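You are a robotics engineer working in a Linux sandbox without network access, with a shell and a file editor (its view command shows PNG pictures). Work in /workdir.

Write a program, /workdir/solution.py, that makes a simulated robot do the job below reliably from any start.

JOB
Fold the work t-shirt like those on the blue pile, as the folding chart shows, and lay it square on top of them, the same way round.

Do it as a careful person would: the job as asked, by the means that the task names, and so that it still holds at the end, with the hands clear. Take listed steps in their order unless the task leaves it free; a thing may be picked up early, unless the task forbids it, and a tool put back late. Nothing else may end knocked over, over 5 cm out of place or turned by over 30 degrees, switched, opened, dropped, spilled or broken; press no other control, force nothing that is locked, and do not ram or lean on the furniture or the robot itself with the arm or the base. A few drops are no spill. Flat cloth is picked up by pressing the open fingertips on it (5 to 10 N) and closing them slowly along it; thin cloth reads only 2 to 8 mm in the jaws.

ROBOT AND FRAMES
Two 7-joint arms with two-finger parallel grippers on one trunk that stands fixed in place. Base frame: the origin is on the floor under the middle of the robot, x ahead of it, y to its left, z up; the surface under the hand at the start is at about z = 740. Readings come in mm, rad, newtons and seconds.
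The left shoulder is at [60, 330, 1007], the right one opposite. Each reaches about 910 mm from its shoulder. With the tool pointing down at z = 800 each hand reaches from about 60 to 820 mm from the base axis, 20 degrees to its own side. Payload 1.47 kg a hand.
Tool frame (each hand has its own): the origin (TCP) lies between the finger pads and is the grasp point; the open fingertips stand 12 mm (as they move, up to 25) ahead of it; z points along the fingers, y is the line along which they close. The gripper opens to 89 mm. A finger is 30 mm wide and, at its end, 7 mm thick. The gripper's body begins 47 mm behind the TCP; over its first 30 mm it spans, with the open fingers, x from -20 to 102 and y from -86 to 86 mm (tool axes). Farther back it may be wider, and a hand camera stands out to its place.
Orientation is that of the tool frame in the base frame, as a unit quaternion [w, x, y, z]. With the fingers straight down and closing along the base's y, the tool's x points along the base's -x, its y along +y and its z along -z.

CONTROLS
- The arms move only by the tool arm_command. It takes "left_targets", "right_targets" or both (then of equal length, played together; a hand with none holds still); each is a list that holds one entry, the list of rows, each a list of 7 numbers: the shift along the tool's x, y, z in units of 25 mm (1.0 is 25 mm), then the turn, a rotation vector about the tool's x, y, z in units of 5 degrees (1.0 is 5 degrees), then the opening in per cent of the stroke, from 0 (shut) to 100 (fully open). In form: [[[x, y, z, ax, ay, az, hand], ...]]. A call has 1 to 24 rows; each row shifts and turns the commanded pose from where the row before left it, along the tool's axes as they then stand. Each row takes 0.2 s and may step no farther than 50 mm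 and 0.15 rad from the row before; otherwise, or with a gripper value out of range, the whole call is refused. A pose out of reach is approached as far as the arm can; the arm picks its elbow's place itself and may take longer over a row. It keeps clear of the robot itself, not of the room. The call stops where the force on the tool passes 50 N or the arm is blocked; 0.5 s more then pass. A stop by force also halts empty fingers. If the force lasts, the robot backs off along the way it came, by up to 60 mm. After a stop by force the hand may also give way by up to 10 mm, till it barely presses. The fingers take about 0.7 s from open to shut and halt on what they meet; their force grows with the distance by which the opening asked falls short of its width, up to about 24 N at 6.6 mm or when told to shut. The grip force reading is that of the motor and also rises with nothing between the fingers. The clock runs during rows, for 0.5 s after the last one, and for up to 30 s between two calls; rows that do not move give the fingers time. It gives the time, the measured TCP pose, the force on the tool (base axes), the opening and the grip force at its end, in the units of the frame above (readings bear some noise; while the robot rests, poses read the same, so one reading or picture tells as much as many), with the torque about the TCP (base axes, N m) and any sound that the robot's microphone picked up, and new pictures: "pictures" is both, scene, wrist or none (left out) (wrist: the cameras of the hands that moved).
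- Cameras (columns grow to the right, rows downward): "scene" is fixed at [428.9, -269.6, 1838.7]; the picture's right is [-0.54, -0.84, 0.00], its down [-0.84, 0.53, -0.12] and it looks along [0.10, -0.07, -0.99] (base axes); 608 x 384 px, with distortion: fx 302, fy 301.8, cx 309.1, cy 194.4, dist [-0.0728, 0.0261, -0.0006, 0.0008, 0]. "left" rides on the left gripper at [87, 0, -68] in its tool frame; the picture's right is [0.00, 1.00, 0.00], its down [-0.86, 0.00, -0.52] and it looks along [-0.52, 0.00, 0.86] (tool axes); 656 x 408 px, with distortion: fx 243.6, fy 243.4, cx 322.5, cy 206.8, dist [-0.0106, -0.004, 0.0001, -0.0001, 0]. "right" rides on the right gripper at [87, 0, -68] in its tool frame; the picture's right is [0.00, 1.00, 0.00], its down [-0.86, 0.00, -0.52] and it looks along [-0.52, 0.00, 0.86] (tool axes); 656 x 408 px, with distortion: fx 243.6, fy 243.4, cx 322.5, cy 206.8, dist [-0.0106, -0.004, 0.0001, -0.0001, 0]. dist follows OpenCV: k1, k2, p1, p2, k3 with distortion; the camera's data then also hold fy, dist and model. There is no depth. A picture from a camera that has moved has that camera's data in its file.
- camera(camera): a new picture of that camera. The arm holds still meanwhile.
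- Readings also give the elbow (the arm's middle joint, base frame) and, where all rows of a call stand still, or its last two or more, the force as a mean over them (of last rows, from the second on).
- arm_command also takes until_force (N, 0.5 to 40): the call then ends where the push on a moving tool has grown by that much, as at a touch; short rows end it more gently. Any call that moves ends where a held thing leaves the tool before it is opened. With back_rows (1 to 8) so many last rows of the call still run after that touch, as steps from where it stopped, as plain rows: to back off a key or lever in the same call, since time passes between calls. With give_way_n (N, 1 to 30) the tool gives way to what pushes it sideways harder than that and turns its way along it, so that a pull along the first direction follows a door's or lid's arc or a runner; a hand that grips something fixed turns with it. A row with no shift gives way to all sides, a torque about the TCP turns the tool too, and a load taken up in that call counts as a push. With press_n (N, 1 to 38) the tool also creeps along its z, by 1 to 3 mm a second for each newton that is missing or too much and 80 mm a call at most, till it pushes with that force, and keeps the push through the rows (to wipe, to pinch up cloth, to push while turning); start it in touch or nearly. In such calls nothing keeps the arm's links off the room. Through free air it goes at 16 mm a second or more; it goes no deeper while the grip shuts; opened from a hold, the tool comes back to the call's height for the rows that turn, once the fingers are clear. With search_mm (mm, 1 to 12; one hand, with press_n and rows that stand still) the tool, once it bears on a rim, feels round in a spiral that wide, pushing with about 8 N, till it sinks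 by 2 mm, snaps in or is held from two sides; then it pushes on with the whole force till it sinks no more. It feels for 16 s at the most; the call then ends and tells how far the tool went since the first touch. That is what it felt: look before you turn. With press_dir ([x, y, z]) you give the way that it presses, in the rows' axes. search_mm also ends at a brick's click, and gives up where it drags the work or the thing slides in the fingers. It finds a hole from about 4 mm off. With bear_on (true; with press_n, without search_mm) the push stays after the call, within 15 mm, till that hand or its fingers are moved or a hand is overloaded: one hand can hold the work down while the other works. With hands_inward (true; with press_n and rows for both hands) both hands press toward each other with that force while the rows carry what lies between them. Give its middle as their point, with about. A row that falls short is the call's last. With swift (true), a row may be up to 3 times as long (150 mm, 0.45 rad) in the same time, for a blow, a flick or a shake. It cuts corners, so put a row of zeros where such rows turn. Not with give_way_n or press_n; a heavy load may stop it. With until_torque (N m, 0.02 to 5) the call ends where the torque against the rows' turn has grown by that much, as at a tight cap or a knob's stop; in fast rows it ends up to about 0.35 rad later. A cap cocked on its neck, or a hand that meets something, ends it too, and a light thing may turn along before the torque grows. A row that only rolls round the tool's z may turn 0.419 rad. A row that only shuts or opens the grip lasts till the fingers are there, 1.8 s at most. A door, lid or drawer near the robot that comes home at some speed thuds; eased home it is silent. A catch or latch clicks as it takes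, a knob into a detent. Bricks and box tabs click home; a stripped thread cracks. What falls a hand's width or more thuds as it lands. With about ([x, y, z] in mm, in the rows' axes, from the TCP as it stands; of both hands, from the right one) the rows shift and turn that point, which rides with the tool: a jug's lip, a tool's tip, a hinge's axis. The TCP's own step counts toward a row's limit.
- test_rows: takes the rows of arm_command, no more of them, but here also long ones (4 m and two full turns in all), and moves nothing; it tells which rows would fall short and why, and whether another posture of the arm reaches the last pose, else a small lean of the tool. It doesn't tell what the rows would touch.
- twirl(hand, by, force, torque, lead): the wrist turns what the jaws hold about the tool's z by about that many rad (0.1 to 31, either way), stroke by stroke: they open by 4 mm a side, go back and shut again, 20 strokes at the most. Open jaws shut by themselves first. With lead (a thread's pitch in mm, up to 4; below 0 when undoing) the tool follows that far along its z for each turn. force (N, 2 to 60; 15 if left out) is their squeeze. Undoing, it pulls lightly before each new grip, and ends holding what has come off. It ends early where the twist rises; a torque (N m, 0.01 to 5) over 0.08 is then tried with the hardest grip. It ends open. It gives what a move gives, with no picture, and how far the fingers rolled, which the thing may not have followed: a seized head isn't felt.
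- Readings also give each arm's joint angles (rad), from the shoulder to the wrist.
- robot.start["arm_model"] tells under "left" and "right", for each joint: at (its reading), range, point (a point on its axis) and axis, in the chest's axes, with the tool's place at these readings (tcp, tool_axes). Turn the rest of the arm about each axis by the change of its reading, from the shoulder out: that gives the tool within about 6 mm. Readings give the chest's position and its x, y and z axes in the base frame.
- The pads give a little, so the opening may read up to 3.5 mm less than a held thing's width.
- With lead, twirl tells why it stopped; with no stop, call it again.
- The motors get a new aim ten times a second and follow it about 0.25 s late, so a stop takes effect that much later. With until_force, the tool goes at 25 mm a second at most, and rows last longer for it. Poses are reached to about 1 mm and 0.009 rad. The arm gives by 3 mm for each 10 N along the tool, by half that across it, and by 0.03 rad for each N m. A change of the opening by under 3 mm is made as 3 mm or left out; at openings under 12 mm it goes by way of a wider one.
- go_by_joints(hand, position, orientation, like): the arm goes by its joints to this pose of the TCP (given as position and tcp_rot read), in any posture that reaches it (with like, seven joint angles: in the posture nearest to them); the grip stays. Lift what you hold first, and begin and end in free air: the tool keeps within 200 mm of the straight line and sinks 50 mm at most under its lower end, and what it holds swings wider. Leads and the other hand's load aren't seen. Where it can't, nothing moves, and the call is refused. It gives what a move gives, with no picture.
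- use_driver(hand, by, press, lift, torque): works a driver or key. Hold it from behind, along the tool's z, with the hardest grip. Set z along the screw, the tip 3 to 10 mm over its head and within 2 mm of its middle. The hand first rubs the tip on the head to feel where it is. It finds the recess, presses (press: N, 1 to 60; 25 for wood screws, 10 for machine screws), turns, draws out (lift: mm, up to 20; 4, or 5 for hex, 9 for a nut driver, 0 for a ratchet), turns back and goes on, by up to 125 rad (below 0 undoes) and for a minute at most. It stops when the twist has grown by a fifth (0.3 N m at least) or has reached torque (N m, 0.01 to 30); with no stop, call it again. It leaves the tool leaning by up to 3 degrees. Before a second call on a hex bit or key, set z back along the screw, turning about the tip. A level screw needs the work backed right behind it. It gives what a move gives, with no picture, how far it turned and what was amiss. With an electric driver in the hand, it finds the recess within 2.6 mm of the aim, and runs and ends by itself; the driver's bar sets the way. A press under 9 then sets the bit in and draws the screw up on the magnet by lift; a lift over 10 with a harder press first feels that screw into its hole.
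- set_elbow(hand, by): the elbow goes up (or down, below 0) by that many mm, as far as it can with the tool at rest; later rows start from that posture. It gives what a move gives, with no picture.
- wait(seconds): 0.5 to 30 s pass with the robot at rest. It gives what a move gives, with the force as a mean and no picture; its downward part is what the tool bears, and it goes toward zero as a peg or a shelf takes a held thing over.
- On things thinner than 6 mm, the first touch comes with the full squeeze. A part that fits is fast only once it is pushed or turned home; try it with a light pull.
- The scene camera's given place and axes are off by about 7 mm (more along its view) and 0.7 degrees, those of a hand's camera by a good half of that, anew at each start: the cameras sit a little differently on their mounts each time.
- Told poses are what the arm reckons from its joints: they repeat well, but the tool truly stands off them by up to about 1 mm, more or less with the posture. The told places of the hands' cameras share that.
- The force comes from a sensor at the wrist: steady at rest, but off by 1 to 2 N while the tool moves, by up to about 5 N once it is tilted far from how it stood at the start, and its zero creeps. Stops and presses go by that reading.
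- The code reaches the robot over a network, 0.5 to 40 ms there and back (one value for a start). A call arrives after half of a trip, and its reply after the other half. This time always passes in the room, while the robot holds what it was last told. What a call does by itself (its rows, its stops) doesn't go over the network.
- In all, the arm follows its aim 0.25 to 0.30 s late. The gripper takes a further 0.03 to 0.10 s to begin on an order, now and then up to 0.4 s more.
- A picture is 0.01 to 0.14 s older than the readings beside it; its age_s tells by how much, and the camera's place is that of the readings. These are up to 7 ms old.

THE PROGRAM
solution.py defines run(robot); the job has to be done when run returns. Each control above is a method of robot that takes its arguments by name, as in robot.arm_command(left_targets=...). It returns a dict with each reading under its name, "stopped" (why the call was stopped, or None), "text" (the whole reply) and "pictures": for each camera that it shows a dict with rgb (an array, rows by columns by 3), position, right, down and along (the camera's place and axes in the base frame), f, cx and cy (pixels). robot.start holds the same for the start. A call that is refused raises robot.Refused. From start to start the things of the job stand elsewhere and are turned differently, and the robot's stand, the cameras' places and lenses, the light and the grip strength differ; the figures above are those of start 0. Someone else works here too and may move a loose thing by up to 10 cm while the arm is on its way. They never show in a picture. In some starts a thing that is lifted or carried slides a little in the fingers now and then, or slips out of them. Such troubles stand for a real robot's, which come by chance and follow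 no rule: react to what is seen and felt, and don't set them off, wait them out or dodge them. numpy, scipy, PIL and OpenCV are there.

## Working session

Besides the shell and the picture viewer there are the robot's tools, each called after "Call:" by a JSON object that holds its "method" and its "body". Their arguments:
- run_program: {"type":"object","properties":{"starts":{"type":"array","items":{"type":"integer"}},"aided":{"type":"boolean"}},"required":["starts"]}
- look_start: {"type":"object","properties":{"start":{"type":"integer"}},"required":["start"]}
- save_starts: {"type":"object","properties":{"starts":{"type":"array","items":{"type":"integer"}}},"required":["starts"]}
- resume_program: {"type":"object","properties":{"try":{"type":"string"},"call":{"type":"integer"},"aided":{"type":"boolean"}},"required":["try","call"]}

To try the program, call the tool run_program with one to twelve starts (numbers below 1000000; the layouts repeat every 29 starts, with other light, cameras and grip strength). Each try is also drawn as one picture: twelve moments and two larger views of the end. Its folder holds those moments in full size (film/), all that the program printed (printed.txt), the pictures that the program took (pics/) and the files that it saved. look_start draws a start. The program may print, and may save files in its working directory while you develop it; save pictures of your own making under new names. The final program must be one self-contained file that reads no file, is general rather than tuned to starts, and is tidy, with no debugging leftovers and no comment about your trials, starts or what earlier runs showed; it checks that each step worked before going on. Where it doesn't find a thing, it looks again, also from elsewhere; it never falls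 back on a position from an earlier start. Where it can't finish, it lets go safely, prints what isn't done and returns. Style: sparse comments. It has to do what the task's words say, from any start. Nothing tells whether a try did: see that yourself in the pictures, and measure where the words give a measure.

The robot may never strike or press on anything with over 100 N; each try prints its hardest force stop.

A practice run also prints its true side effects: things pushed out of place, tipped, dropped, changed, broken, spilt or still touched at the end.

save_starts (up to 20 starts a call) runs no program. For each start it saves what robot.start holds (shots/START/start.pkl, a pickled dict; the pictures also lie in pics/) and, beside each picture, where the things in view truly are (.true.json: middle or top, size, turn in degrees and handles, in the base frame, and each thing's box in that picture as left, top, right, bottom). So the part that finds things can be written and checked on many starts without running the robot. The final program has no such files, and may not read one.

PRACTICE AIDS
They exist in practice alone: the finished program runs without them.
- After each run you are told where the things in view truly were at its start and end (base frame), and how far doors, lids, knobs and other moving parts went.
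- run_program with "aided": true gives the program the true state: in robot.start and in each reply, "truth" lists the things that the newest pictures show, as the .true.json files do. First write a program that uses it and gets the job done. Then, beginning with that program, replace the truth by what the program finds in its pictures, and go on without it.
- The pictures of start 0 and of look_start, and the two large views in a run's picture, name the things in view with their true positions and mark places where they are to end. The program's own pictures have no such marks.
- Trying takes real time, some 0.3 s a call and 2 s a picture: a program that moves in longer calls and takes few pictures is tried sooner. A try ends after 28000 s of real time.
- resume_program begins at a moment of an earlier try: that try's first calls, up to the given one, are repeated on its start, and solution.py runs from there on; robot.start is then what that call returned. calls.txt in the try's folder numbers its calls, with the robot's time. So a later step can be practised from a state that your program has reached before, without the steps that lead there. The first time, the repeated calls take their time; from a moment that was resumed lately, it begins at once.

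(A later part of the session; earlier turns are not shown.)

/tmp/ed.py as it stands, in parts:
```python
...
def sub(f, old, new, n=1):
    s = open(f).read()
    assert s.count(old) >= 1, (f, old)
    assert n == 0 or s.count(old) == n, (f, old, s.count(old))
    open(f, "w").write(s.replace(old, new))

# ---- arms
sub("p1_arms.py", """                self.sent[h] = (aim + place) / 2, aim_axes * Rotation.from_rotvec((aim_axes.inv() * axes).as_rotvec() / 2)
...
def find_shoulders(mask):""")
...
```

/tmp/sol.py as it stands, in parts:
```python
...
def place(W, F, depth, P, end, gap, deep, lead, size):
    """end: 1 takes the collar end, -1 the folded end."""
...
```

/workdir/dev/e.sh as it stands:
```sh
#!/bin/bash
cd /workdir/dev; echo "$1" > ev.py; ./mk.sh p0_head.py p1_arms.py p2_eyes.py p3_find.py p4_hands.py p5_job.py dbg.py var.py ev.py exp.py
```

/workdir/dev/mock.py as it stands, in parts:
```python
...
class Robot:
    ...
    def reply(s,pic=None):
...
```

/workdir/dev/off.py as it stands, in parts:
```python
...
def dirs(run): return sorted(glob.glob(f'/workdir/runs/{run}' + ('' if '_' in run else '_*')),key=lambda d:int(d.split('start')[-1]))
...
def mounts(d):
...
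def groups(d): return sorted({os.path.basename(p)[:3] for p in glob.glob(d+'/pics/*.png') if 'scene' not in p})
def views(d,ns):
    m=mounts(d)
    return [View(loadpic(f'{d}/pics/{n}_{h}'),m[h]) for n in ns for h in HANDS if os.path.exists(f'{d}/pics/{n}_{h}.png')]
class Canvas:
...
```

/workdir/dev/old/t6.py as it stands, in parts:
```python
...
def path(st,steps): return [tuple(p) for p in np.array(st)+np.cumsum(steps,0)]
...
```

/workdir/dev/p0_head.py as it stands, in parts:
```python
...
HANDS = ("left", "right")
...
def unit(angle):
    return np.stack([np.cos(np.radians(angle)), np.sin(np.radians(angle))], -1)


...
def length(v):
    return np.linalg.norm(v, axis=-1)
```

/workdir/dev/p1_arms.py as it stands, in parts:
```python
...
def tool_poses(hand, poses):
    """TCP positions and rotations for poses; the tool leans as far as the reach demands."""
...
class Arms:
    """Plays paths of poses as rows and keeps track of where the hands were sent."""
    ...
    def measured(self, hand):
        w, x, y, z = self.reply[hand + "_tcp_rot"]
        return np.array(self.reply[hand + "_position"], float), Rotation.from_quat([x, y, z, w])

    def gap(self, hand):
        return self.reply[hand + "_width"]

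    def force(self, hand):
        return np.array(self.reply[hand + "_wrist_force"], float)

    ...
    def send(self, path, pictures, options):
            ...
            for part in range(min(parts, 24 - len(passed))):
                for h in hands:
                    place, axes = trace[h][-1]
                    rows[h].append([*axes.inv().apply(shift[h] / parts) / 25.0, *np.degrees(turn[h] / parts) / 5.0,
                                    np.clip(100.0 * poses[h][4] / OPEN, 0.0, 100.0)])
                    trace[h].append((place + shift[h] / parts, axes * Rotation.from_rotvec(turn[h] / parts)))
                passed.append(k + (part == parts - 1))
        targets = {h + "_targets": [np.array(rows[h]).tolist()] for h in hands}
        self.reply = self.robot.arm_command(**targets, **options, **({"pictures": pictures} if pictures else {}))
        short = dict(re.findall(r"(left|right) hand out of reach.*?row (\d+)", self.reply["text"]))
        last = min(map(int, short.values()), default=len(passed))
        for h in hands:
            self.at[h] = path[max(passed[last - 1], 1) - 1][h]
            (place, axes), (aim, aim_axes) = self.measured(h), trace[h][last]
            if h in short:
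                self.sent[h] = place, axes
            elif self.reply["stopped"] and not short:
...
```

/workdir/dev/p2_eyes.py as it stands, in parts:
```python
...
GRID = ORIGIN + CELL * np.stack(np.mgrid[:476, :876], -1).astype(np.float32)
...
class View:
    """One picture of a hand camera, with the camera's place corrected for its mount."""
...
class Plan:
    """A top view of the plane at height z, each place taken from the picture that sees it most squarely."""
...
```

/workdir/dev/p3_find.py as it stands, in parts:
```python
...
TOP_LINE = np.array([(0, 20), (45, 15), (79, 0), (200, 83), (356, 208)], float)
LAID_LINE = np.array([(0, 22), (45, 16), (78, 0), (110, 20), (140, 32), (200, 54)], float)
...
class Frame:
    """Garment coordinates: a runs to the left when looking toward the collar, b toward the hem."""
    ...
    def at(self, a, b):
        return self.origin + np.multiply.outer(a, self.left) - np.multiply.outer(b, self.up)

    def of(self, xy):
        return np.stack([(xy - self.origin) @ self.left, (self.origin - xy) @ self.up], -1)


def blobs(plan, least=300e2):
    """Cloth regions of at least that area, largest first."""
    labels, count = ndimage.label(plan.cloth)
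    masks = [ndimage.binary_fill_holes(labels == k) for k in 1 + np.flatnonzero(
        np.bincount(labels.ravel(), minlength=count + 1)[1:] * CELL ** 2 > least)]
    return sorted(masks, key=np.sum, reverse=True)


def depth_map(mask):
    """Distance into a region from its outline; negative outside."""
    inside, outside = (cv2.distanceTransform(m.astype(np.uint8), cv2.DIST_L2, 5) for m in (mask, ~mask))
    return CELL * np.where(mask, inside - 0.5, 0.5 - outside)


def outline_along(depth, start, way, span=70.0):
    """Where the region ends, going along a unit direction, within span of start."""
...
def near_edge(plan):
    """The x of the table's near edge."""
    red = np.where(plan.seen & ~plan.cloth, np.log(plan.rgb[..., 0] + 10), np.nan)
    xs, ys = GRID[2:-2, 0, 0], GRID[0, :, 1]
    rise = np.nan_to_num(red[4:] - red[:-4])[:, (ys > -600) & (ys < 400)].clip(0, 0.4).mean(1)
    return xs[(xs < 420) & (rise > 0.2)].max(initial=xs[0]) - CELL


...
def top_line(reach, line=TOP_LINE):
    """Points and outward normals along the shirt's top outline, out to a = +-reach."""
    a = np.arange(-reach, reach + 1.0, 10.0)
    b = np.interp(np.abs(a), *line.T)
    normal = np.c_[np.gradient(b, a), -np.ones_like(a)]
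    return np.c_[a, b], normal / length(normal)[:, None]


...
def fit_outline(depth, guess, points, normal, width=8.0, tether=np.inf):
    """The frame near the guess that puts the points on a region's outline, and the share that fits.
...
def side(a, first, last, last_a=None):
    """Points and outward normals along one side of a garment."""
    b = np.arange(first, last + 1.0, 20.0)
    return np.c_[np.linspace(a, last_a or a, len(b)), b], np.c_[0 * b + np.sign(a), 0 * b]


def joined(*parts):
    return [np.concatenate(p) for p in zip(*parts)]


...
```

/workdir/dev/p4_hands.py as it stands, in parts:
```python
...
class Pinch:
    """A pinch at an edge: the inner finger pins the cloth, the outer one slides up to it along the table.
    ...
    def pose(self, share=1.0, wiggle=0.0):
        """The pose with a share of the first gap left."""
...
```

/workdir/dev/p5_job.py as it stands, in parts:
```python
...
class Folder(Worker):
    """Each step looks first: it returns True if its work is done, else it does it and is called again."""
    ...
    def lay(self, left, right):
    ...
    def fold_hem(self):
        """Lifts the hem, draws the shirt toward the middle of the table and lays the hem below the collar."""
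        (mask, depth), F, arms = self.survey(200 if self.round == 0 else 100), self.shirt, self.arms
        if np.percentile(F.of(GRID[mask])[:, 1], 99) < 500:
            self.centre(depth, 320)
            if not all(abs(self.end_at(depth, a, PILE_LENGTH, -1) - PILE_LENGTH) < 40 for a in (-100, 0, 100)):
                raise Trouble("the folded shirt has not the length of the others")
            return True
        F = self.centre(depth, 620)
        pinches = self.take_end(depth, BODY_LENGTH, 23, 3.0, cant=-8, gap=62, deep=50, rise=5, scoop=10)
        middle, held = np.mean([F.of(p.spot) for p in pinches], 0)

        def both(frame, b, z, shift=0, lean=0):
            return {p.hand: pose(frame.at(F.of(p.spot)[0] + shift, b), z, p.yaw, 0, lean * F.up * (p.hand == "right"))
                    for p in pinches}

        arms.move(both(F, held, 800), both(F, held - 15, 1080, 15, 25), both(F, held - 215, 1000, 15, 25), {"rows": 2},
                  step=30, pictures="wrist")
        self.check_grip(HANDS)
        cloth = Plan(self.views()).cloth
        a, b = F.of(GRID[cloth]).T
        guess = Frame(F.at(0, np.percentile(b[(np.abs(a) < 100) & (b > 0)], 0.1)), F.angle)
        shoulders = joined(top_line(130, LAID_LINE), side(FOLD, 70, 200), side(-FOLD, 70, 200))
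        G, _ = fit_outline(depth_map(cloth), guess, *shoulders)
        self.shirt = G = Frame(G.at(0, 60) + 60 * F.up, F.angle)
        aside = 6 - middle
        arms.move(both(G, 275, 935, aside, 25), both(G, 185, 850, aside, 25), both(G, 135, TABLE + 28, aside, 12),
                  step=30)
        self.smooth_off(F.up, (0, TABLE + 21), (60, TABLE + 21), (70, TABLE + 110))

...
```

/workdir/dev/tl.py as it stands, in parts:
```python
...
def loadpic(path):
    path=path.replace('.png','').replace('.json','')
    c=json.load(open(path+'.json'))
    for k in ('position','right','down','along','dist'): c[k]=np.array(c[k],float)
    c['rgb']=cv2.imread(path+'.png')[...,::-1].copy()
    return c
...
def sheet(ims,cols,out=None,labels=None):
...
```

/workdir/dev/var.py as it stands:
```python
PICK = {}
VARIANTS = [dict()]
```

View /workdir/runs/067_start1242/film.png

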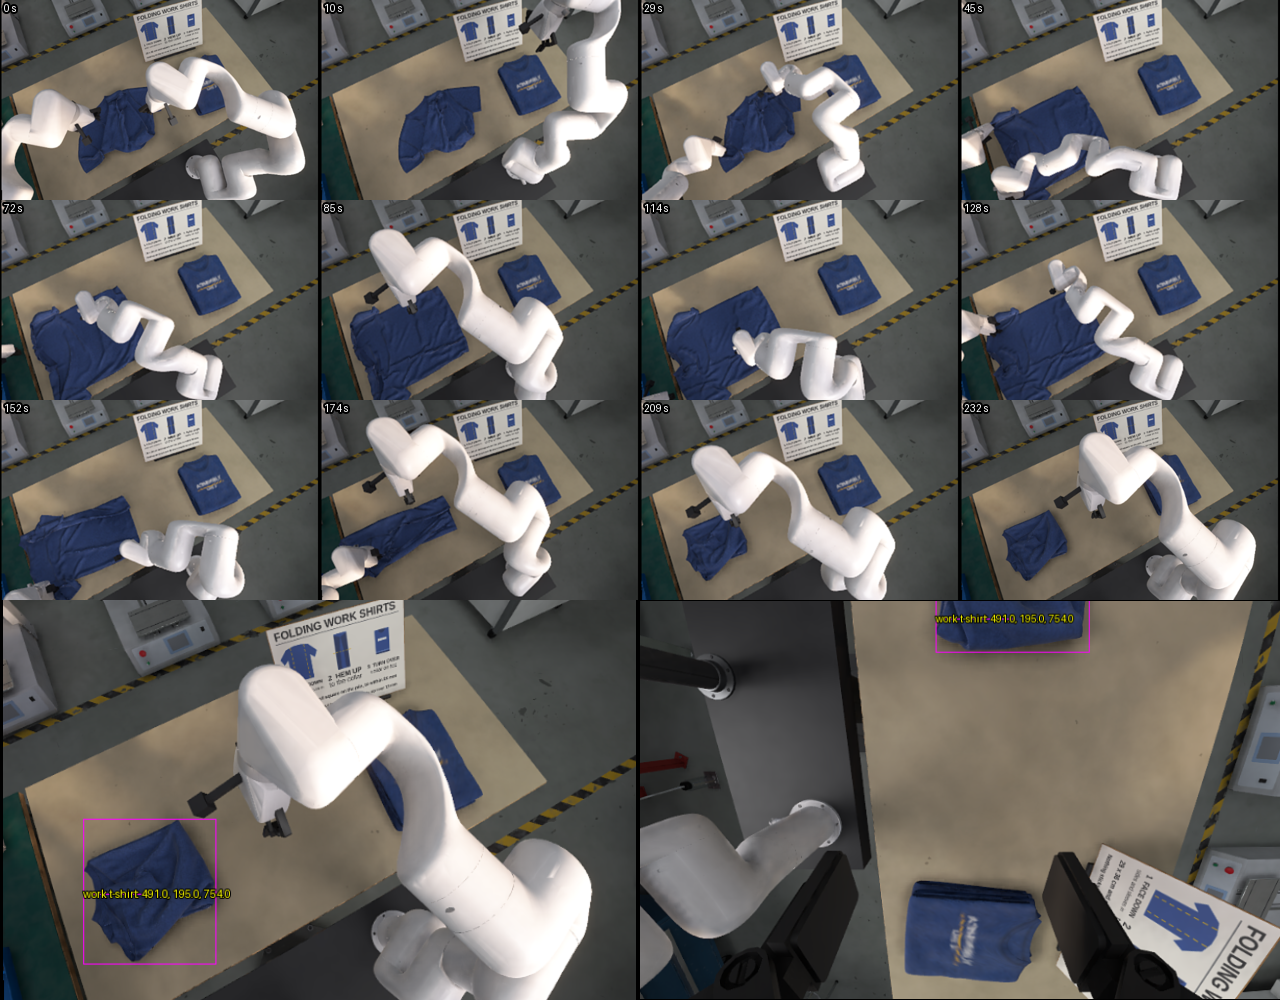

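View /workdir/runs/067_start1244/film.png

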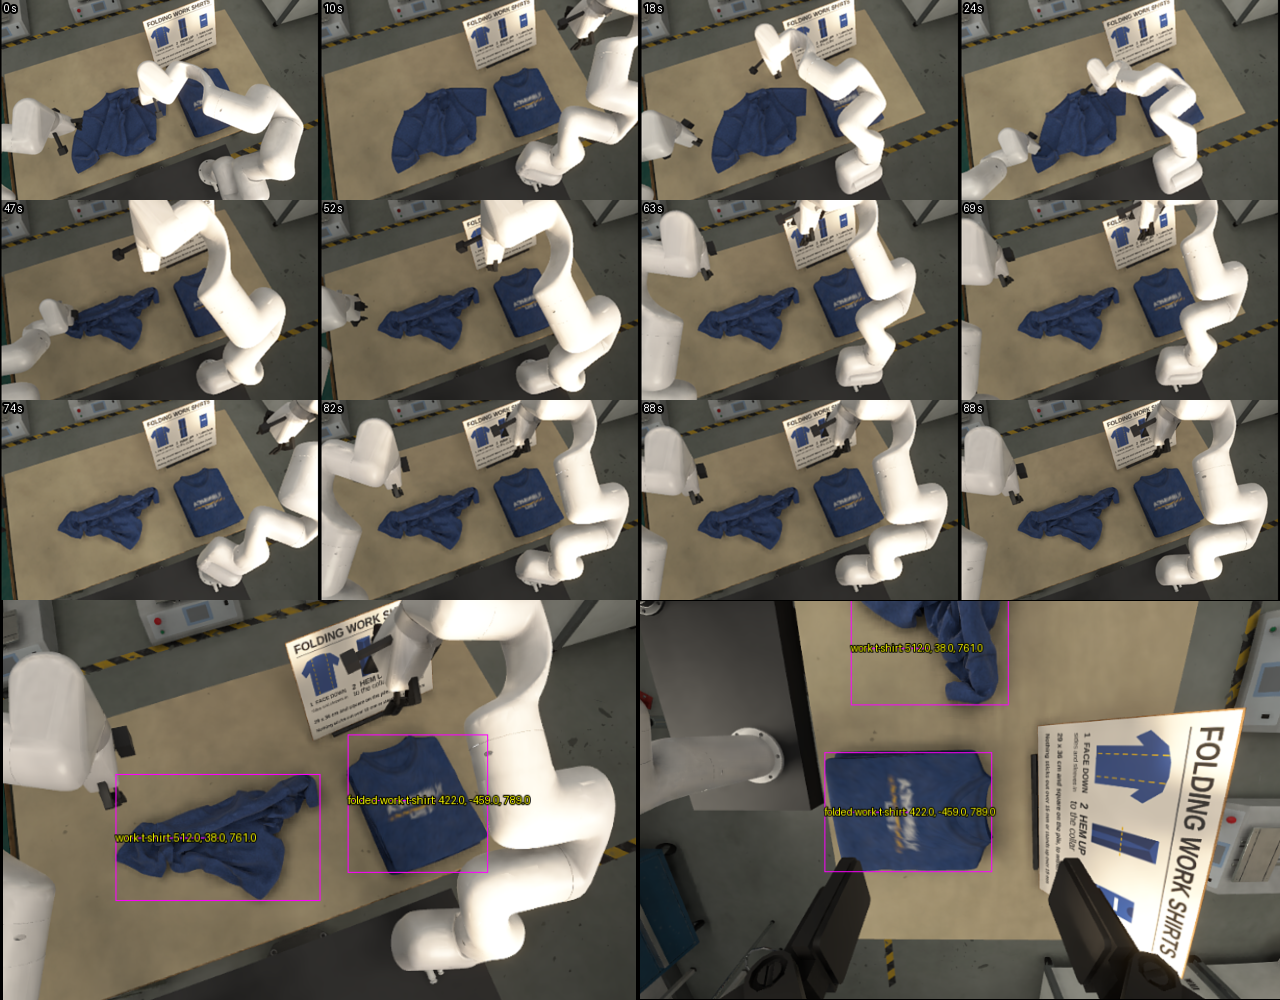

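```bash
cd /workdir/dev; cat ../runs/067_start1244/calls.txt | head -20; cat ../runs/067_start1242/calls.txt | tr '\n' ';' | sed 's/arm_command//g'; echo; ls ../runs/067_start1242/pics | grep png | tr '\n' ' '; cat sl.py off.py cmp.py; grep -l "left the tool" ../runs/*/printed.txt ../runs/*/log.txt
```

```text
1 1.8 s arm_command
2 5.0 s go_by_joints
3 10.5 s go_by_joints
4 11.9 s arm_command
5 14.7 s arm_command
6 18.2 s arm_command
7 19.8 s arm_command
8 21.8 s arm_command
9 24.0 s arm_command
10 27.6 s arm_command
11 46.6 s arm_command
12 48.4 s arm_command
13 49.5 s go_by_joints
14 51.9 s arm_command
15 52.9 s go_by_joints
16 54.5 s arm_command
17 57.1 s go_by_joints
18 58.3 s go_by_joints
19 60.5 s arm_command
20 63.3 s arm_command
1 1.6 s ;2 5.2 s go_by_joints;3 10.3 s go_by_joints;4 11.7 s ;5 14.5 s ;6 15.9 s go_by_joints;7 20.2 s ;8 21.8 s ;9 23.8 s ;10 25.3 s ;11 26.3 s ;12 28.6 s ;13 34.7 s ;14 38.9 s ;15 45.4 s ;16 48.1 s ;17 52.5 s ;18 54.8 s go_by_joints;19 57.6 s go_by_joints;20 61.8 s ;21 71.7 s ;22 73.3 s ;23 76.5 s ;24 79.0 s ;25 80.5 s ;26 84.7 s ;27 87.1 s go_by_joints;28 89.9 s go_by_joints;29 94.1 s ;30 100.8 s ;31 102.3 s ;32 105.5 s ;33 113.7 s ;34 115.2 s ;35 119.4 s ;36 121.0 s go_by_joints;37 125.2 s ;38 126.4 s ;39 127.4 s ;40 128.3 s ;41 130.6 s ;42 133.4 s ;43 136.3 s ;44 138.4 s ;45 142.0 s ;46 143.9 s go_by_joints;47 147.2 s ;48 148.3 s ;49 149.8 s ;50 152.0 s ;51 153.0 s ;52 156.5 s ;53 159.2 s ;54 162.0 s ;55 165.5 s ;56 166.8 s ;57 167.8 s ;58 170.0 s ;59 173.9 s ;60 175.9 s ;61 178.6 s ;62 182.5 s go_by_joints;63 184.6 s go_by_joints;64 187.2 s ;65 188.6 s ;66 189.6 s ;67 191.8 s ;68 197.0 s ;69 201.3 s ;70 204.2 s ;71 209.2 s ;72 211.1 s go_by_joints;73 213.1 s ;74 213.9 s go_by_joints;75 215.7 s ;76 216.8 s go_by_joints;77 218.6 s ;78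 220.6 s ;79 221.6 s go_by_joints;80 223.4 s ;81 224.5 s go_by_joints;82 226.2 s ;83 228.4 s ;84 229.3 s go_by_joints;85 231.1 s ;86 231.8 s go_by_joints;
000_left.png 000_right.png 000_scene.png 006_left.png 006_right.png 007_left.png 007_right.png 011_left.png 011_right.png 024_left.png 024_right.png 037_left.png 037_right.png 050_left.png 050_right.png 063_left.png 063_right.png 074_left.png 074_right.png 076_left.png 083_left.png 083_right.png 087_left.png 087_right.png 091_left.png 091_right.png 095_left.png 095_right.png 102_left.png 102_right.png 108_left.png 108_right.png from off import *
import re
# sl.py dir..: upper part of the shirt at the looks from the end of the sweeps to the hem fold
ims=[];labs=[]
for name in sys.argv[1:]:
    d='/workdir/runs/'+name
    G=[g for g in groups(d)[3:] if len(views(d,[g]))==2 and views(d,[g])[0].place[2]>1200 and views(d,[g])[0].axes[2][2]<-0.93]
    solo=min([g for g in groups(d) if not os.path.exists(f'{d}/pics/{g}_left.png')]+['999'])
    G=[g for g in G if g<solo][-int(os.environ.get('N',5)):]
    top=[float(l.split()[-1])-799 for l in open(d+'/log.txt') if l.startswith('on pile')][:1] if os.path.exists(d+'/log.txt') else ''
    for g in G:
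        c=Canvas(Plan(views(d,[g])[:1],752),(190,810),(100,560),1.75)
        ims.append(c.im);labs.append(name[9:]+'/'+g+' '+str(top))
sheet(ims,int(os.environ.get('N',5)),'/workdir/v/a.png',labs)
import sys,glob,os,json,pickle,time
import numpy as np,cv2
from tl import loadpic,sheet
for f in ('p0_head.py','p1_arms.py','p2_eyes.py','p3_find.py'):
    if os.path.exists('/workdir/dev/'+f): exec(compile(open('/workdir/dev/'+f).read(),f,'exec'))
np.set_printoptions(precision=1,suppress=True,linewidth=170)
def dirs(run): return sorted(glob.glob(f'/workdir/runs/{run}' + ('' if '_' in run else '_*')),key=lambda d:int(d.split('start')[-1]))
_m={}
def mounts(d):
    s=int(d.split('start')[-1])
    cache=f'/tmp/mount{s}.pkl'
    if os.path.exists(cache): return pickle.load(open(cache,'rb'))
    m={}
    for h in HANDS:
        for p in sorted(glob.glob(f'{d}/pics/*_{h}.png'))[:4]:
            m[h]=find_mount(loadpic(p))
            if m[h] is not None: break
    pickle.dump(m,open(cache,'wb')); return m
def groups(d): return sorted({os.path.basename(p)[:3] for p in glob.glob(d+'/pics/*.png') if 'scene' not in p})
def views(d,ns):
    m=mounts(d)
    return [View(loadpic(f'{d}/pics/{n}_{h}'),m[h]) for n in ns for h in HANDS if os.path.exists(f'{d}/pics/{n}_{h}.png')]
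class Canvas:
    def __init__(s,plan,X=(130,950),Y=(-400,620),res=2.0,edge=False):
        s.X,s.Y,s.res=X,Y,res
        g=np.stack(np.meshgrid(np.arange(X[1],X[0],-res),np.arange(Y[1],Y[0],-res),indexing='ij'),-1)
        uv=cells(g).astype(np.float32)
        rgb=plan.rgb; med=np.median(rgb[plan.cloth].max(1)) if plan.cloth.any() else 100
        s.im=np.ascontiguousarray(np.clip(255*(cv2.remap(rgb,uv,None,cv2.INTER_CUBIC).clip(0)*(150/med)/255)**0.9,0,255).astype(np.uint8)[...,::-1])
        if edge:
            m=cv2.remap(plan.cloth.astype(np.uint8),uv,None,cv2.INTER_NEAREST)
            cv2.drawContours(s.im,cv2.findContours(m,cv2.RETR_LIST,cv2.CHAIN_APPROX_NONE)[0],-1,(0,255,255),1)
        from tl import drawgrid; drawgrid(s.im,X,Y,res)
    def px(s,p): return (int(round((s.Y[1]-p[1])/s.res)),int(round((s.X[1]-p[0])/s.res)))
    def dot(s,p,c=(0,255,0),r=3): cv2.circle(s.im,s.px(p),r,c,-1)
    def line(s,P,c=(0,255,0),closed=False): cv2.polylines(s.im,[np.array([s.px(p) for p in P])],closed,c,1,cv2.LINE_AA)
from off import *
# cmp.py dir/group ...
ims=[];labs=[]
X=eval(os.environ.get('X','(170,850)'));Y=eval(os.environ.get('Y','(-230,580)'));res=float(os.environ.get('RES',1.8))
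for a in sys.argv[1:]:
    d,g=a.split('/'); d='/workdir/runs/'+d
    if g=='-1': g=groups(d)[-1]
    ims.append(Canvas(Plan(views(d,g.split(',')),float(os.environ.get('Z',744))),X,Y,res).im);labs.append(a)
sheet(ims,int(os.environ.get('C',3)),'/workdir/v/a.png',labs)
../runs/023_start0/printed.txt
../runs/023_start3/printed.txt
../runs/036_start1111/printed.txt
../runs/036_start1113/printed.txt
../runs/036_start1114/printed.txt
../runs/036_start1119/printed.txt
../runs/040_start1142/printed.txt
../runs/041_start1142/printed.txt
../runs/067_start1244/printed.txt
../runs/023_start0/log.txt
../runs/023_start3/log.txt
../runs/028_start0/log.txt
../runs/036_start1111/log.txt
../runs/036_start1113/log.txt
../runs/036_start1114/log.txt
../runs/036_start1119/log.txt
../runs/040_start1142/log.txt
```

```bash
cd /workdir/dev; RES=2.0 C=3 python3 cmp.py 067_start1242/024 067_start1242/037 067_start1242/050 067_start1242/063 067_start1242/074 067_start1242/083 067_start1242/091 067_start1242/095 067_start1242/102; grep -h "left the tool" ../runs/0[2-6]*/log.txt | cut -c1-150
```

```text
  ! t=33.2 stopped in row 11 (right hand): the held thing left the tool; the commanded pose is now the measured one
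  ! t=34.1 stopped in row 16 (right hand): the held thing left the tool; the commanded pose is now the measured one
  ! t=116.3 stopped in row 4 (left hand): the held thing left the tool; the commanded pose is now the measured one
<run_path>.Trouble: a move was stopped: stopped in row 4 (left hand): the held thing left the tool; the commanded pose is now the measured one
  ! t=261.6 stopped in row 4 (right hand): the held thing left the tool; the commanded pose is now the measured one
<run_path>.Trouble: a move was stopped: stopped in row 4 (right hand): the held thing left the tool; the commanded pose is now the measured one
  ! t=203.5 stopped in row 4 (right hand): the held thing left the tool; the commanded pose is now the measured one
<run_path>.Trouble: a move was stopped: stopped in row 4 (right hand): the held thing left the tool; the commanded pose is now the measured one
  ! t=201.1 stopped in row 4 (right hand): the held thing left the tool; the commanded pose is now the measured one
<run_path>.Trouble: a move was stopped: stopped in row 4 (right hand): the held thing left the tool; the commanded pose is now the measured one
  ! t=193.2 stopped in row 3 (right hand): the held thing left the tool; the commanded pose is now the measured one
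<run_path>.Trouble: a move was stopped: stopped in row 3 (right hand): the held thing left the tool; the commanded pose is now the measured one
  ! t=263.9 stopped in row 4 (right hand): the held thing left the tool; the commanded pose is now the measured one
<run_path>.Trouble: a move was stopped: stopped in row 4 (right hand): the held thing left the tool; the commanded pose is now the measured one
  ! t=28.6 stopped in row 12 (right hand): the held thing left the tool; the commanded pose is now the measured one
<run_path>.Trouble: a move was stopped: stopped in row 12 (right hand): the held thing left the tool; the commanded pose is now the measured one
```

View /workdir/v/a.png

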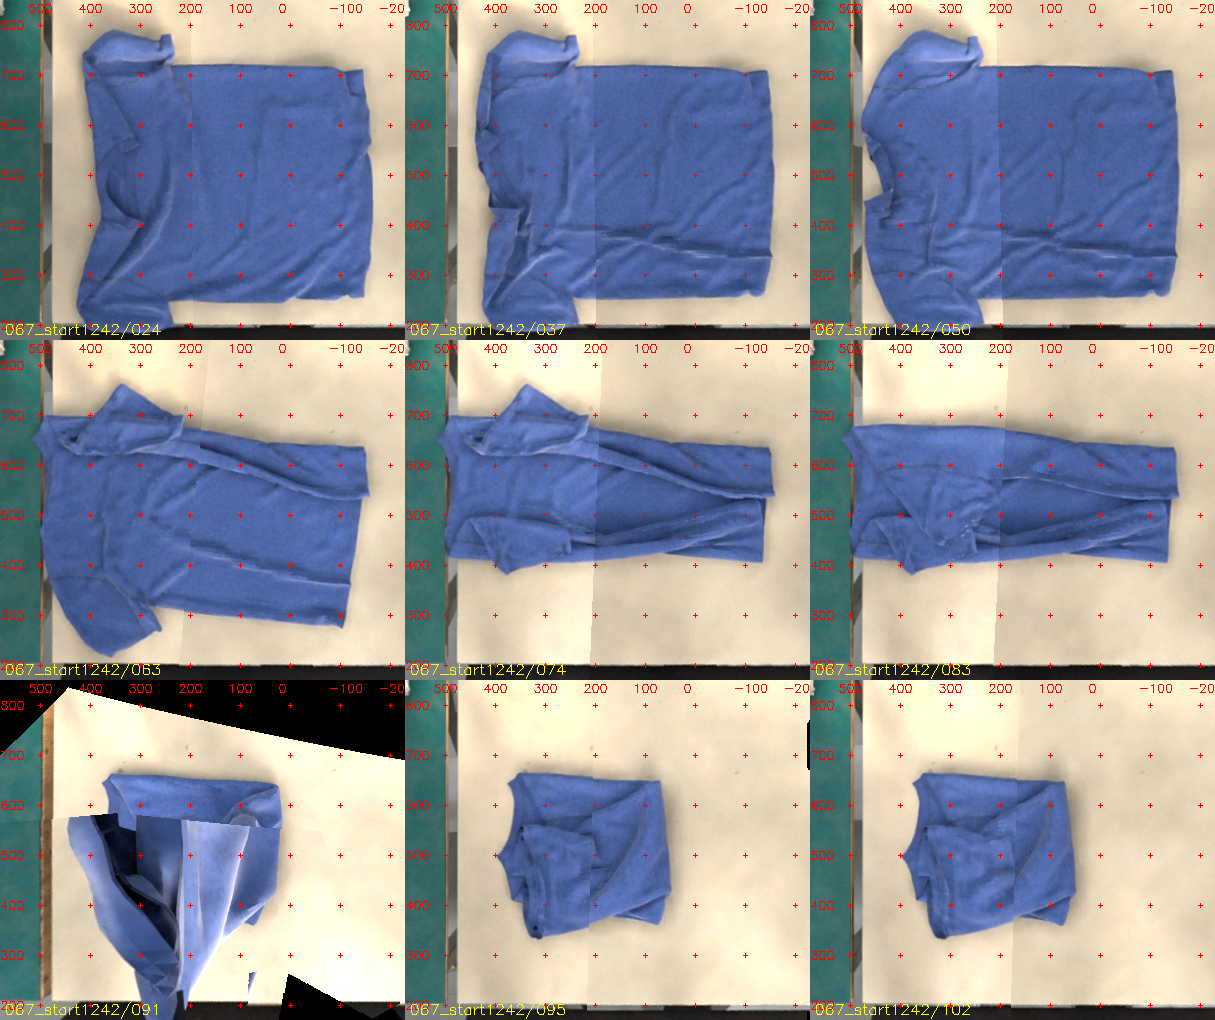

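```bash
cd /workdir/dev; cat > hv.py <<'E'
from off import *
# hv.py dirs: the two wrist pictures while the hem is held up
ims=[];labs=[]
for name in sys.argv[1:]:
    d='/workdir/runs/'+name
    for g in groups(d):
        if os.path.exists(f'{d}/pics/{g}_left.png') and os.path.exists(f'{d}/pics/{g}_right.png'):
            V=views(d,[g])
            if g!='000' and 1000<V[0].place[2]<1150:
                for v,h in zip(V,HANDS):
                    ims.append(cv2.resize(v.picture['rgb'][...,::-1].copy(),(492,306)));labs.append(name+g+h+str(v.place.round()))
                m=mounts(d)
                V=[View(loadpic(f'{d}/pics/{g}_{h}'),m[h],6.0) for h in HANDS]
                ims.append(cv2.resize(Canvas(Plan(V),(250,760),(-100,720),1.667,True).im,(492,306)));labs.append('')
sheet(ims,3,'/workdir/v/a.png',labs)
E
python3 hv.py 067_start1242 067_start1241 067_start1243 067_start1247
```

```text
(no output)
```

View /workdir/v/a.png

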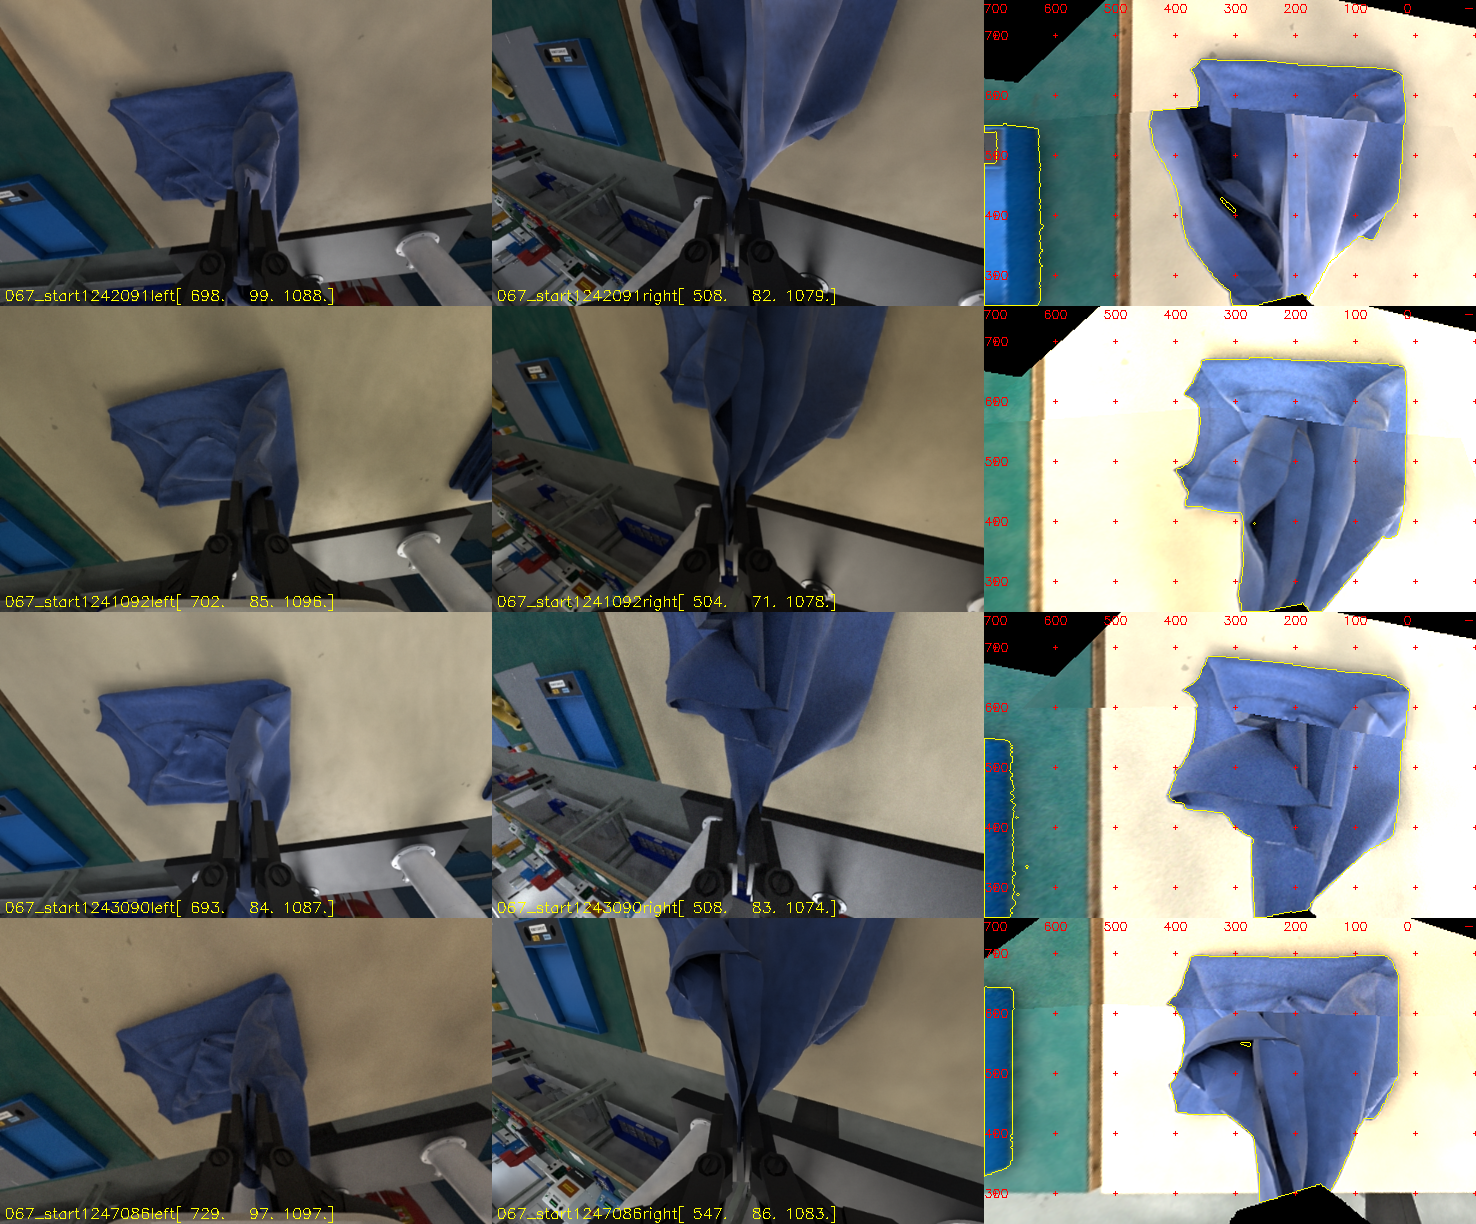

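```bash
cd /workdir/dev; cat > hg.py <<'E'
from off import *
from multiprocessing import Pool
def one(d):
    G=groups(d); out=None
    for i,g in enumerate(G):
        if os.path.exists(f'{d}/pics/{g}_left.png') and os.path.exists(f'{d}/pics/{g}_right.png') and g!='000':
            V=views(d,[g])
            if 1000<V[0].place[2]<1150 and V[0].place[0]>600 and 0<V[0].place[1]<200 and V[1].place[1]>0:
                m=mounts(d)
                V=[View(loadpic(f'{d}/pics/{g}_{h}'),m[h],6.0) for h in HANDS]
                F=Frame(((V[0].place[0]+V[1].place[0])/2-68,530),90)
                plans=[Plan([v]) for v in V]
                res=[]
                for cloth in (Plan(V).cloth, np.all([p.cloth|~p.seen for p in plans],0)&plans[0].seen, plans[0].cloth):
                    a,b=F.of(GRID[cloth]).T
                    guess=Frame(F.at(0,np.percentile(b[(np.abs(a)<100)&(b>0)],0.1)),F.angle)
                    sh=joined(top_line(130,LAID_LINE),side(138,70,200),side(-138,70,200))
                    Gf,s=fit_outline(depth_map(cloth),guess,*sh)
                    res.append((*(Gf.at(0,60)-(F.origin[0],0)),Gf.angle-90,s*100))
                return os.path.basename(d),np.array(res).round()
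D=[x for r in sys.argv[1:] for x in dirs(r)]
for d in D: mounts(d)
with Pool(4) as p:
    for r in p.map(one,D):
        if r: print(r[0],*r[1],'  <<<' if np.abs(r[1][0,:2]-r[1][1,:2]).max()>8 else '')
E
nproc; time python3 hg.py 067 060 049 058 059; cat ../runs/041_start1142/printed.txt; head -3 ../runs/041_start1142/calls.txt;  head -22 ../runs/040_start1142/log.txt | cut -c1-220
```

```text
2
067_start1237 [  7. 341. -11.  70.] [ -6. 329.  -2.  72.] [ -6. 329.  -2.  72.]   <<<
067_start1238 [ 10. 328. -10.  70.] [ 10. 322.  -8.  68.] [ 10. 322.  -8.  68.] 
067_start1239 [  9. 326.  -4.  74.] [ 11. 326.  -5.  84.] [ 10. 328.  -5.  86.] 
067_start1240 [ 20. 332.  -9.  83.] [ 19. 329.  -8.  83.] [ 19. 329.  -8.  83.] 
067_start1241 [ 11. 327.  -6.  80.] [ 11. 325.  -6.  80.] [  8. 327.  -5.  83.] 
067_start1242 [-80. 363.  19.  63.] [  5. 330. -12.  69.] [  4. 330. -11.  69.]   <<<
067_start1243 [ 21. 333. -10.  81.] [ 22. 328.  -8.  89.] [ 23. 328.  -8.  90.] 
067_start1245 [ 23. 356.  -9.  76.] [ 23. 355.  -8.  83.] [ 22. 356.  -8.  86.] 
067_start1246 [ 21. 329. -10.  77.] [ 19. 327.  -8.  76.] [ 19. 327.  -8.  76.] 
067_start1247 [-12. 349.  -1.  80.] [-11. 347.  -1.  77.] [-11. 347.  -1.  77.] 
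067_start1248 [ 21. 326.  -9.  69.] [ 21. 321.  -7.  79.] [ 21. 321.  -7.  79.] 
060_start1225 [  9. 328. -10.  77.] [ 10. 328. -10.  79.] [  9. 328.  -9.  79.] 
060_start1226 [ 12. 354.  -9.  82.] [  8. 353.  -7.  79.] [  7. 354.  -7.  82.] 
060_start1227 [ 18. 330.  -5.  74.] [ 22. 329.  -6.  81.] [ 20. 330.  -5.  81.] 
060_start1228 [ 15. 321.  -7.  78.] [ 19. 320.  -9.  80.] [ 19. 322.  -9.  82.] 
060_start1229 [ 14. 332.  -7.  79.] [ 15. 331.  -7.  84.] [ 13. 335.  -7.  86.] 
060_start1230 [  9. 337. -10.  77.] [ 10. 336. -11.  76.] [ 10. 337. -10.  76.] 
060_start1231 [ 16. 332.  -7.  79.] [ 16. 332.  -8.  79.] [ 14. 333.  -7.  79.] 
060_start1232 [-11. 356.   3.  78.] [-11. 356.   3.  82.] [-10. 356.   3.  83.] 
060_start1233 [ 17. 331.  -8.  81.] [ 17. 331.  -8.  80.] [ 18. 331.  -8.  81.] 
060_start1234 [  6. 337.  -4.  79.] [  8. 336.  -4.  84.] [  8. 336.  -4.  84.] 
060_start1235 [ 15. 347.  -8.  79.] [ 16. 346.  -8.  78.] [ 14. 351.  -9.  82.] 
060_start1236 [ 25. 333. -11.  73.] [ 25. 333. -11.  72.] [ 25. 333. -11.  75.] 
049_start1177 [ 23. 333.  -4.  81.] [ 21. 334.  -4.  77.] [ 21. 334.  -4.  75.] 
049_start1178 [ 17. 367.  -5.  73.] [ 16. 364.  -4.  82.] [ 17. 365.  -4.  82.] 
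049_start1179 [-12. 343.   0.  74.] [-12. 343.   0.  73.] [-12. 343.   0.  72.] 
049_start1180 [  8. 321.  -7.  81.] [ 10. 319.  -7.  87.] [ 10. 319.  -7.  87.] 
049_start1181 [ 12. 325.  -6.  61.] [ 12. 326.  -6.  80.] [ 12. 327.  -6.  82.] 
049_start1182 [ 23. 340.  -6.  81.] [ 22. 339.  -5.  86.] [ 23. 340.  -6.  87.] 
049_start1183 [ 19. 345.  -7.  88.] [ 20. 345.  -8.  86.] [ 19. 345.  -7.  86.] 
049_start1184 [ 15. 335.  -6.  82.] [ 14. 335.  -6.  91.] [ 13. 336.  -6.  91.] 
049_start1185 [  6. 357.  -9.  72.] [  9. 355.  -8.  75.] [  8. 355.  -8.  81.] 
049_start1186 [  2. 324.  -8.  78.] [  4. 323.  -9.  78.] [  0. 326.  -8.  79.] 
049_start1187 [ 21. 351.  -9.  78.] [ 22. 350.  -9.  83.] [ 20. 351.  -9.  83.] 
049_start1188 [ 16. 342.  -9.  79.] [ 19. 339.  -9.  83.] [ 19. 339.  -9.  83.] 
058_start1200 [ 23. 340. -10.  69.] [ 25. 340. -10.  72.] [ 25. 341. -10.  73.] 
058_start1201 [ 11. 313.  -8.  77.] [ 12. 312.  -8.  80.] [ 13. 313.  -8.  81.] 
058_start1202 [ 21. 328.  -7.  74.] [ 22. 325.  -6.  75.] [ 21. 325.  -6.  75.] 
058_start1203 [-25. 341.  -2.  56.] [-23. 338.  -4.  65.] [-24. 339.  -4.  67.] 
058_start1204 [ 17. 330.  -8.  79.] [ 18. 329.  -7.  79.] [ 18. 329.  -8.  81.] 
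058_start1205 [  5. 335.  -5.  76.] [  7. 335.  -5.  83.] [  7. 338.  -6.  84.] 
058_start1207 [  7. 339.  -5.  68.] [ 12. 337.  -5.  74.] [ 12. 339.  -6.  81.] 
058_start1208 [-10. 326.  -4.  72.] [-10. 326.  -3.  71.] [ -9. 328.  -4.  73.] 
058_start1209 [ 11. 328.  -8.  67.] [ 15. 327.  -7.  68.] [ 15. 328.  -7.  74.] 
058_start1210 [ 13. 330.  -9.  72.] [  9. 329.  -8.  69.] [  7. 329.  -8.  71.] 
058_start1211 [ 24. 331.  -7.  80.] [ 23. 330.  -7.  78.] [ 21. 330.  -6.  78.] 
058_start1212 [ 20. 327.  -8.  79.] [ 18. 327.  -7.  76.] [ 19. 327.  -8.  76.] 
059_start1213 [  9. 319.  -9.  85.] [  8. 319.  -8.  86.] [  7. 319.  -8.  86.] 
059_start1214 [ 10. 325.  -7.  80.] [ 11. 324.  -7.  82.] [ 10. 324.  -7.  82.] 
059_start1215 [ 16. 326.  -5.  72.] [ 14. 325.  -5.  89.] [ 14. 327.  -4.  88.] 
059_start1216 [ 17. 343.  -7.  80.] [ 18. 343.  -7.  81.] [ 18. 343.  -7.  80.] 
059_start1217 [ 21. 332.  -8.  76.] [ 20. 332.  -8.  77.] [ 20. 332.  -8.  76.] 
059_start1218 [ -7. 349.  -2.  80.] [ -8. 349.  -1.  77.] [ -8. 350.  -2.  76.] 
059_start1219 [ 18. 329.  -8.  75.] [ 22. 328. -10.  75.] [ 20. 331. -10.  77.] 
059_start1220 [ 24. 339.  -7.  83.] [ 23. 335.  -6.  80.] [ 23. 335.  -6.  81.] 
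059_start1221 [-10. 356.  -3.  80.] [-13. 356.  -2.  77.] [-13. 356.  -2.  75.] 
059_start1222 [ 21. 330. -10.  73.] [ 18. 327.  -8.  77.] [ 16. 328.  -8.  77.] 
059_start1223 [-10. 342.  -1.  81.] [ -9. 341.  -1.  66.] [ -8. 345.  -3.  66.] 
059_start1224 [ 14. 322. -11.  83.] [ 14. 322. -10.  81.] [ 14. 322. -11.  81.] 
{'left_wrist_force': [0.0, -0.1, -1.0], 'left_width': 3.3, 'left_grip_force': 28.2, 'right_wrist_force': [0.3, -0.2, -0.6], 'right_width': 0.0, 'right_grip_force': 22.0} stopped in row 12 (right hand): the held thing left the tool; the commanded pose is now the measured one
{'left_wrist_force': [-0.1, 0.0, -0.9], 'left_mean force': [-0.09, -0.03, -0.92], 'left_width': 3.3, 'left_grip_force': 27.6, 'right_wrist_force': [0.0, -0.1, -0.2], 'right_mean force': [0.09, -0.05, -0.13], 'right_width': 0.0, 'right_grip_force': 23.3}
1 1.4 s arm_command
2 5.0 s go_by_joints
3 10.4 s go_by_joints
variant    {'HEM_FOLD': 110}
-- spread t=0
pile (array([ 487., -528.]), np.float64(-5.1)) 0.89
pinch [([387.0, 242.0], 0), ([655.0, -124.0], 0)]
grip     t=25 real=98 l w=3.3 miss=5.5 | r w=4.4 miss=5.9 [[621, 57, 766], [356, 80, 790], [674, -242, 746], [281, 260, 742]] [616, 126, 744] 796.0
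  ! t=28.6 stopped in row 12 (right hand): the held thing left the tool; the commanded pose is now the measured one
   stop left [525.4, 273.8, 1165.3] [0.0, -0.1, -1.0] [0.01, -0.01, 0.03] [0.36, 0.03, -0.25, 1.44, 0.01, 1.68, 1.66] [119.9, 320.9, 1298.9] [[ 668.   80. 1384.]]
   stop right [513.7, -173.7, 1165.3] [0.3, -0.2, -0.6] [0.04, 0.06, 0.0] [-0.48, 0.11, 0.88, 1.38, -0.08, 1.69, -1.15] [136.0, -324.0, 1295.1] [[ 290. -157. 1393.]]
LET GO                   ^^^^^^^^^^^^^^^^^^^^^^^^^^^^^^^^^^^^^^^^^^^^^^^^^^^^^^^^^^^^^^^^^^^^^^^^^^^^^^^^^^^^^^^^^^^^^^^^
                   {"rows": 6})
                   ^^^^^^^^^^^^
  File "solution.py", line 165, in move
    raise Trouble("a move was stopped: " + self.reply["stopped"])
<run_path>.Trouble: a move was stopped: stopped in row 12 (right hand): the held thing left the tool; the commanded pose is now the measured one

pile (array([ 487., -526.]), np.float64(-5.0)) 0.91
LET GO Traceback (most recent call last):
  File "solution.py", line 649, in achieve
    if step(*args):
       ~~~~^^^^^^^
  File "solution.py", line 737, in spread
    raise Trouble("the shirt's shoulders are not to be seen")
real	0m22.641s
user	0m37.673s
sys	0m4.476s
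```

```bash
cd /workdir/dev; python3 - <<'E'
exec(open("/tmp/ed.py").read().split("# ---- arms")[0])
sub("p5_job.py", "        cloth = Plan(self.views()).cloth\n        a, b = F.of(GRID[cloth]).T", "        # The hanging hem may hide the collar from the right hand's camera.\n        cloth = Plan(self.views()[:1]).cloth\n        a, b = F.of(GRID[cloth]).T")
E
cat > /tmp/q.py <<'E'
import sys; sys.path.insert(0,'/workdir/dev')
from off import *
exec(open('/workdir/dev/p4_hands.py').read())
for name in ('067_start1244','040_start1142'):
    d='/workdir/runs/'+name; G=groups(d); print(G)
    plan=Plan(views(d,G[1:3])); print('near',near_edge(plan))
    for mask in blobs(plan):
        F,s=find_shoulders(mask); depth=depth_map(mask); print(F.origin,F.angle,s)
        if s>0.5:
            for h,sg in (("left",1),("right",-1)):
                out=unit(F.angle+sg*14); edge=outline_along(depth,F.at(sg*235,np.interp(235,*TOP_LINE.T)),out)
                p=Pinch(h,edge,-out,F.angle+90,deep=37); print(h,edge,out,p.spot,p.skew,p.yaw,F.of(p.spot))
E
python3 /tmp/q.py
```

```text
['000', '005', '006', '009', '025', '026', '037', '038']
near 206.0
[631.  130.7] 23.28808572590944 0.732783854007721
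left [436.5 303. ] [0.8 0.6] [407.  280.6] 0 307.28808572590947 [226.2 146.5]
right [ 626.3 -128.3] [1.  0.2] [ 589.8 -134.3] 0 -80.71191427409053 [-227.1  142.6]
[ 623.4 -361.3] 53.20387006144034 0.4077717363834381
['000', '005', '006', '009', '026', '027', '037', '038']
near 204.0
[637.2 143. ] 35.75107132681762 0.7076635360717773
left [411.3 270.7] [0.6 0.8] [387.4 242.5] 0 319.7510713268176 [226.7 144.5]
right [ 689.  -110.8] [0.9 0.4] [ 654.6 -124.5] 0 -68.24892867318238 [-227.3  142.1]
[ 708.6 -446.3] 49.31926177169552 0.40111806988716125
```

```bash
cd /workdir/dev; cat > h3.py <<'E'

VERBOSE = False
def run(robot):
    W = Folder(robot); arms = W.arms; W.near = 206
    ps = [Pinch("left", np.array([436.5, 303.0]), -unit(23.29 + 14), 113.29, deep=37), Pinch("right", np.array([626.3, -128.3]), -unit(23.29 - 14), 113.29, deep=37)]
    for p in ps:
        arms.at[p.hand] = p.pose(0)
        pl, tr = tool_poses(p.hand, p.pose(0))
        arms.sent[p.hand] = pl[0], tr[0]
        print(p.hand, pl, arms.measured(p.hand)[0], arms.gap(p.hand))
    send = Arms.send
    def short(self, path, pictures, options):
        done = 0
        for k in range(0, len(path), CHUNK):
            n = send(self, path[k:k + CHUNK], None, options); done += n
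            d = self.measured("left")[0] - self.measured("right")[0]
            print(k, round(self.reply["time_s"], 1), "z", self.measured("left")[0][2], "apart", length(d).round(1), self.force("left"), self.force("right"), self.gap("left"), self.gap("right"), self.reply["stopped"])
            if self.reply["stopped"] or self.measured("left")[0][2] > 1370: raise KeyError
        return done
    Arms.send = short
    try:
        W.lay(*ps)
    except KeyError:
        pass
CHUNK = 2
E
./mk.sh p0_head.py p1_arms.py p2_eyes.py p3_find.py p4_hands.py p5_job.py dbg.py var.py h3.py
```

```text
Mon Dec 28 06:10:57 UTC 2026
```

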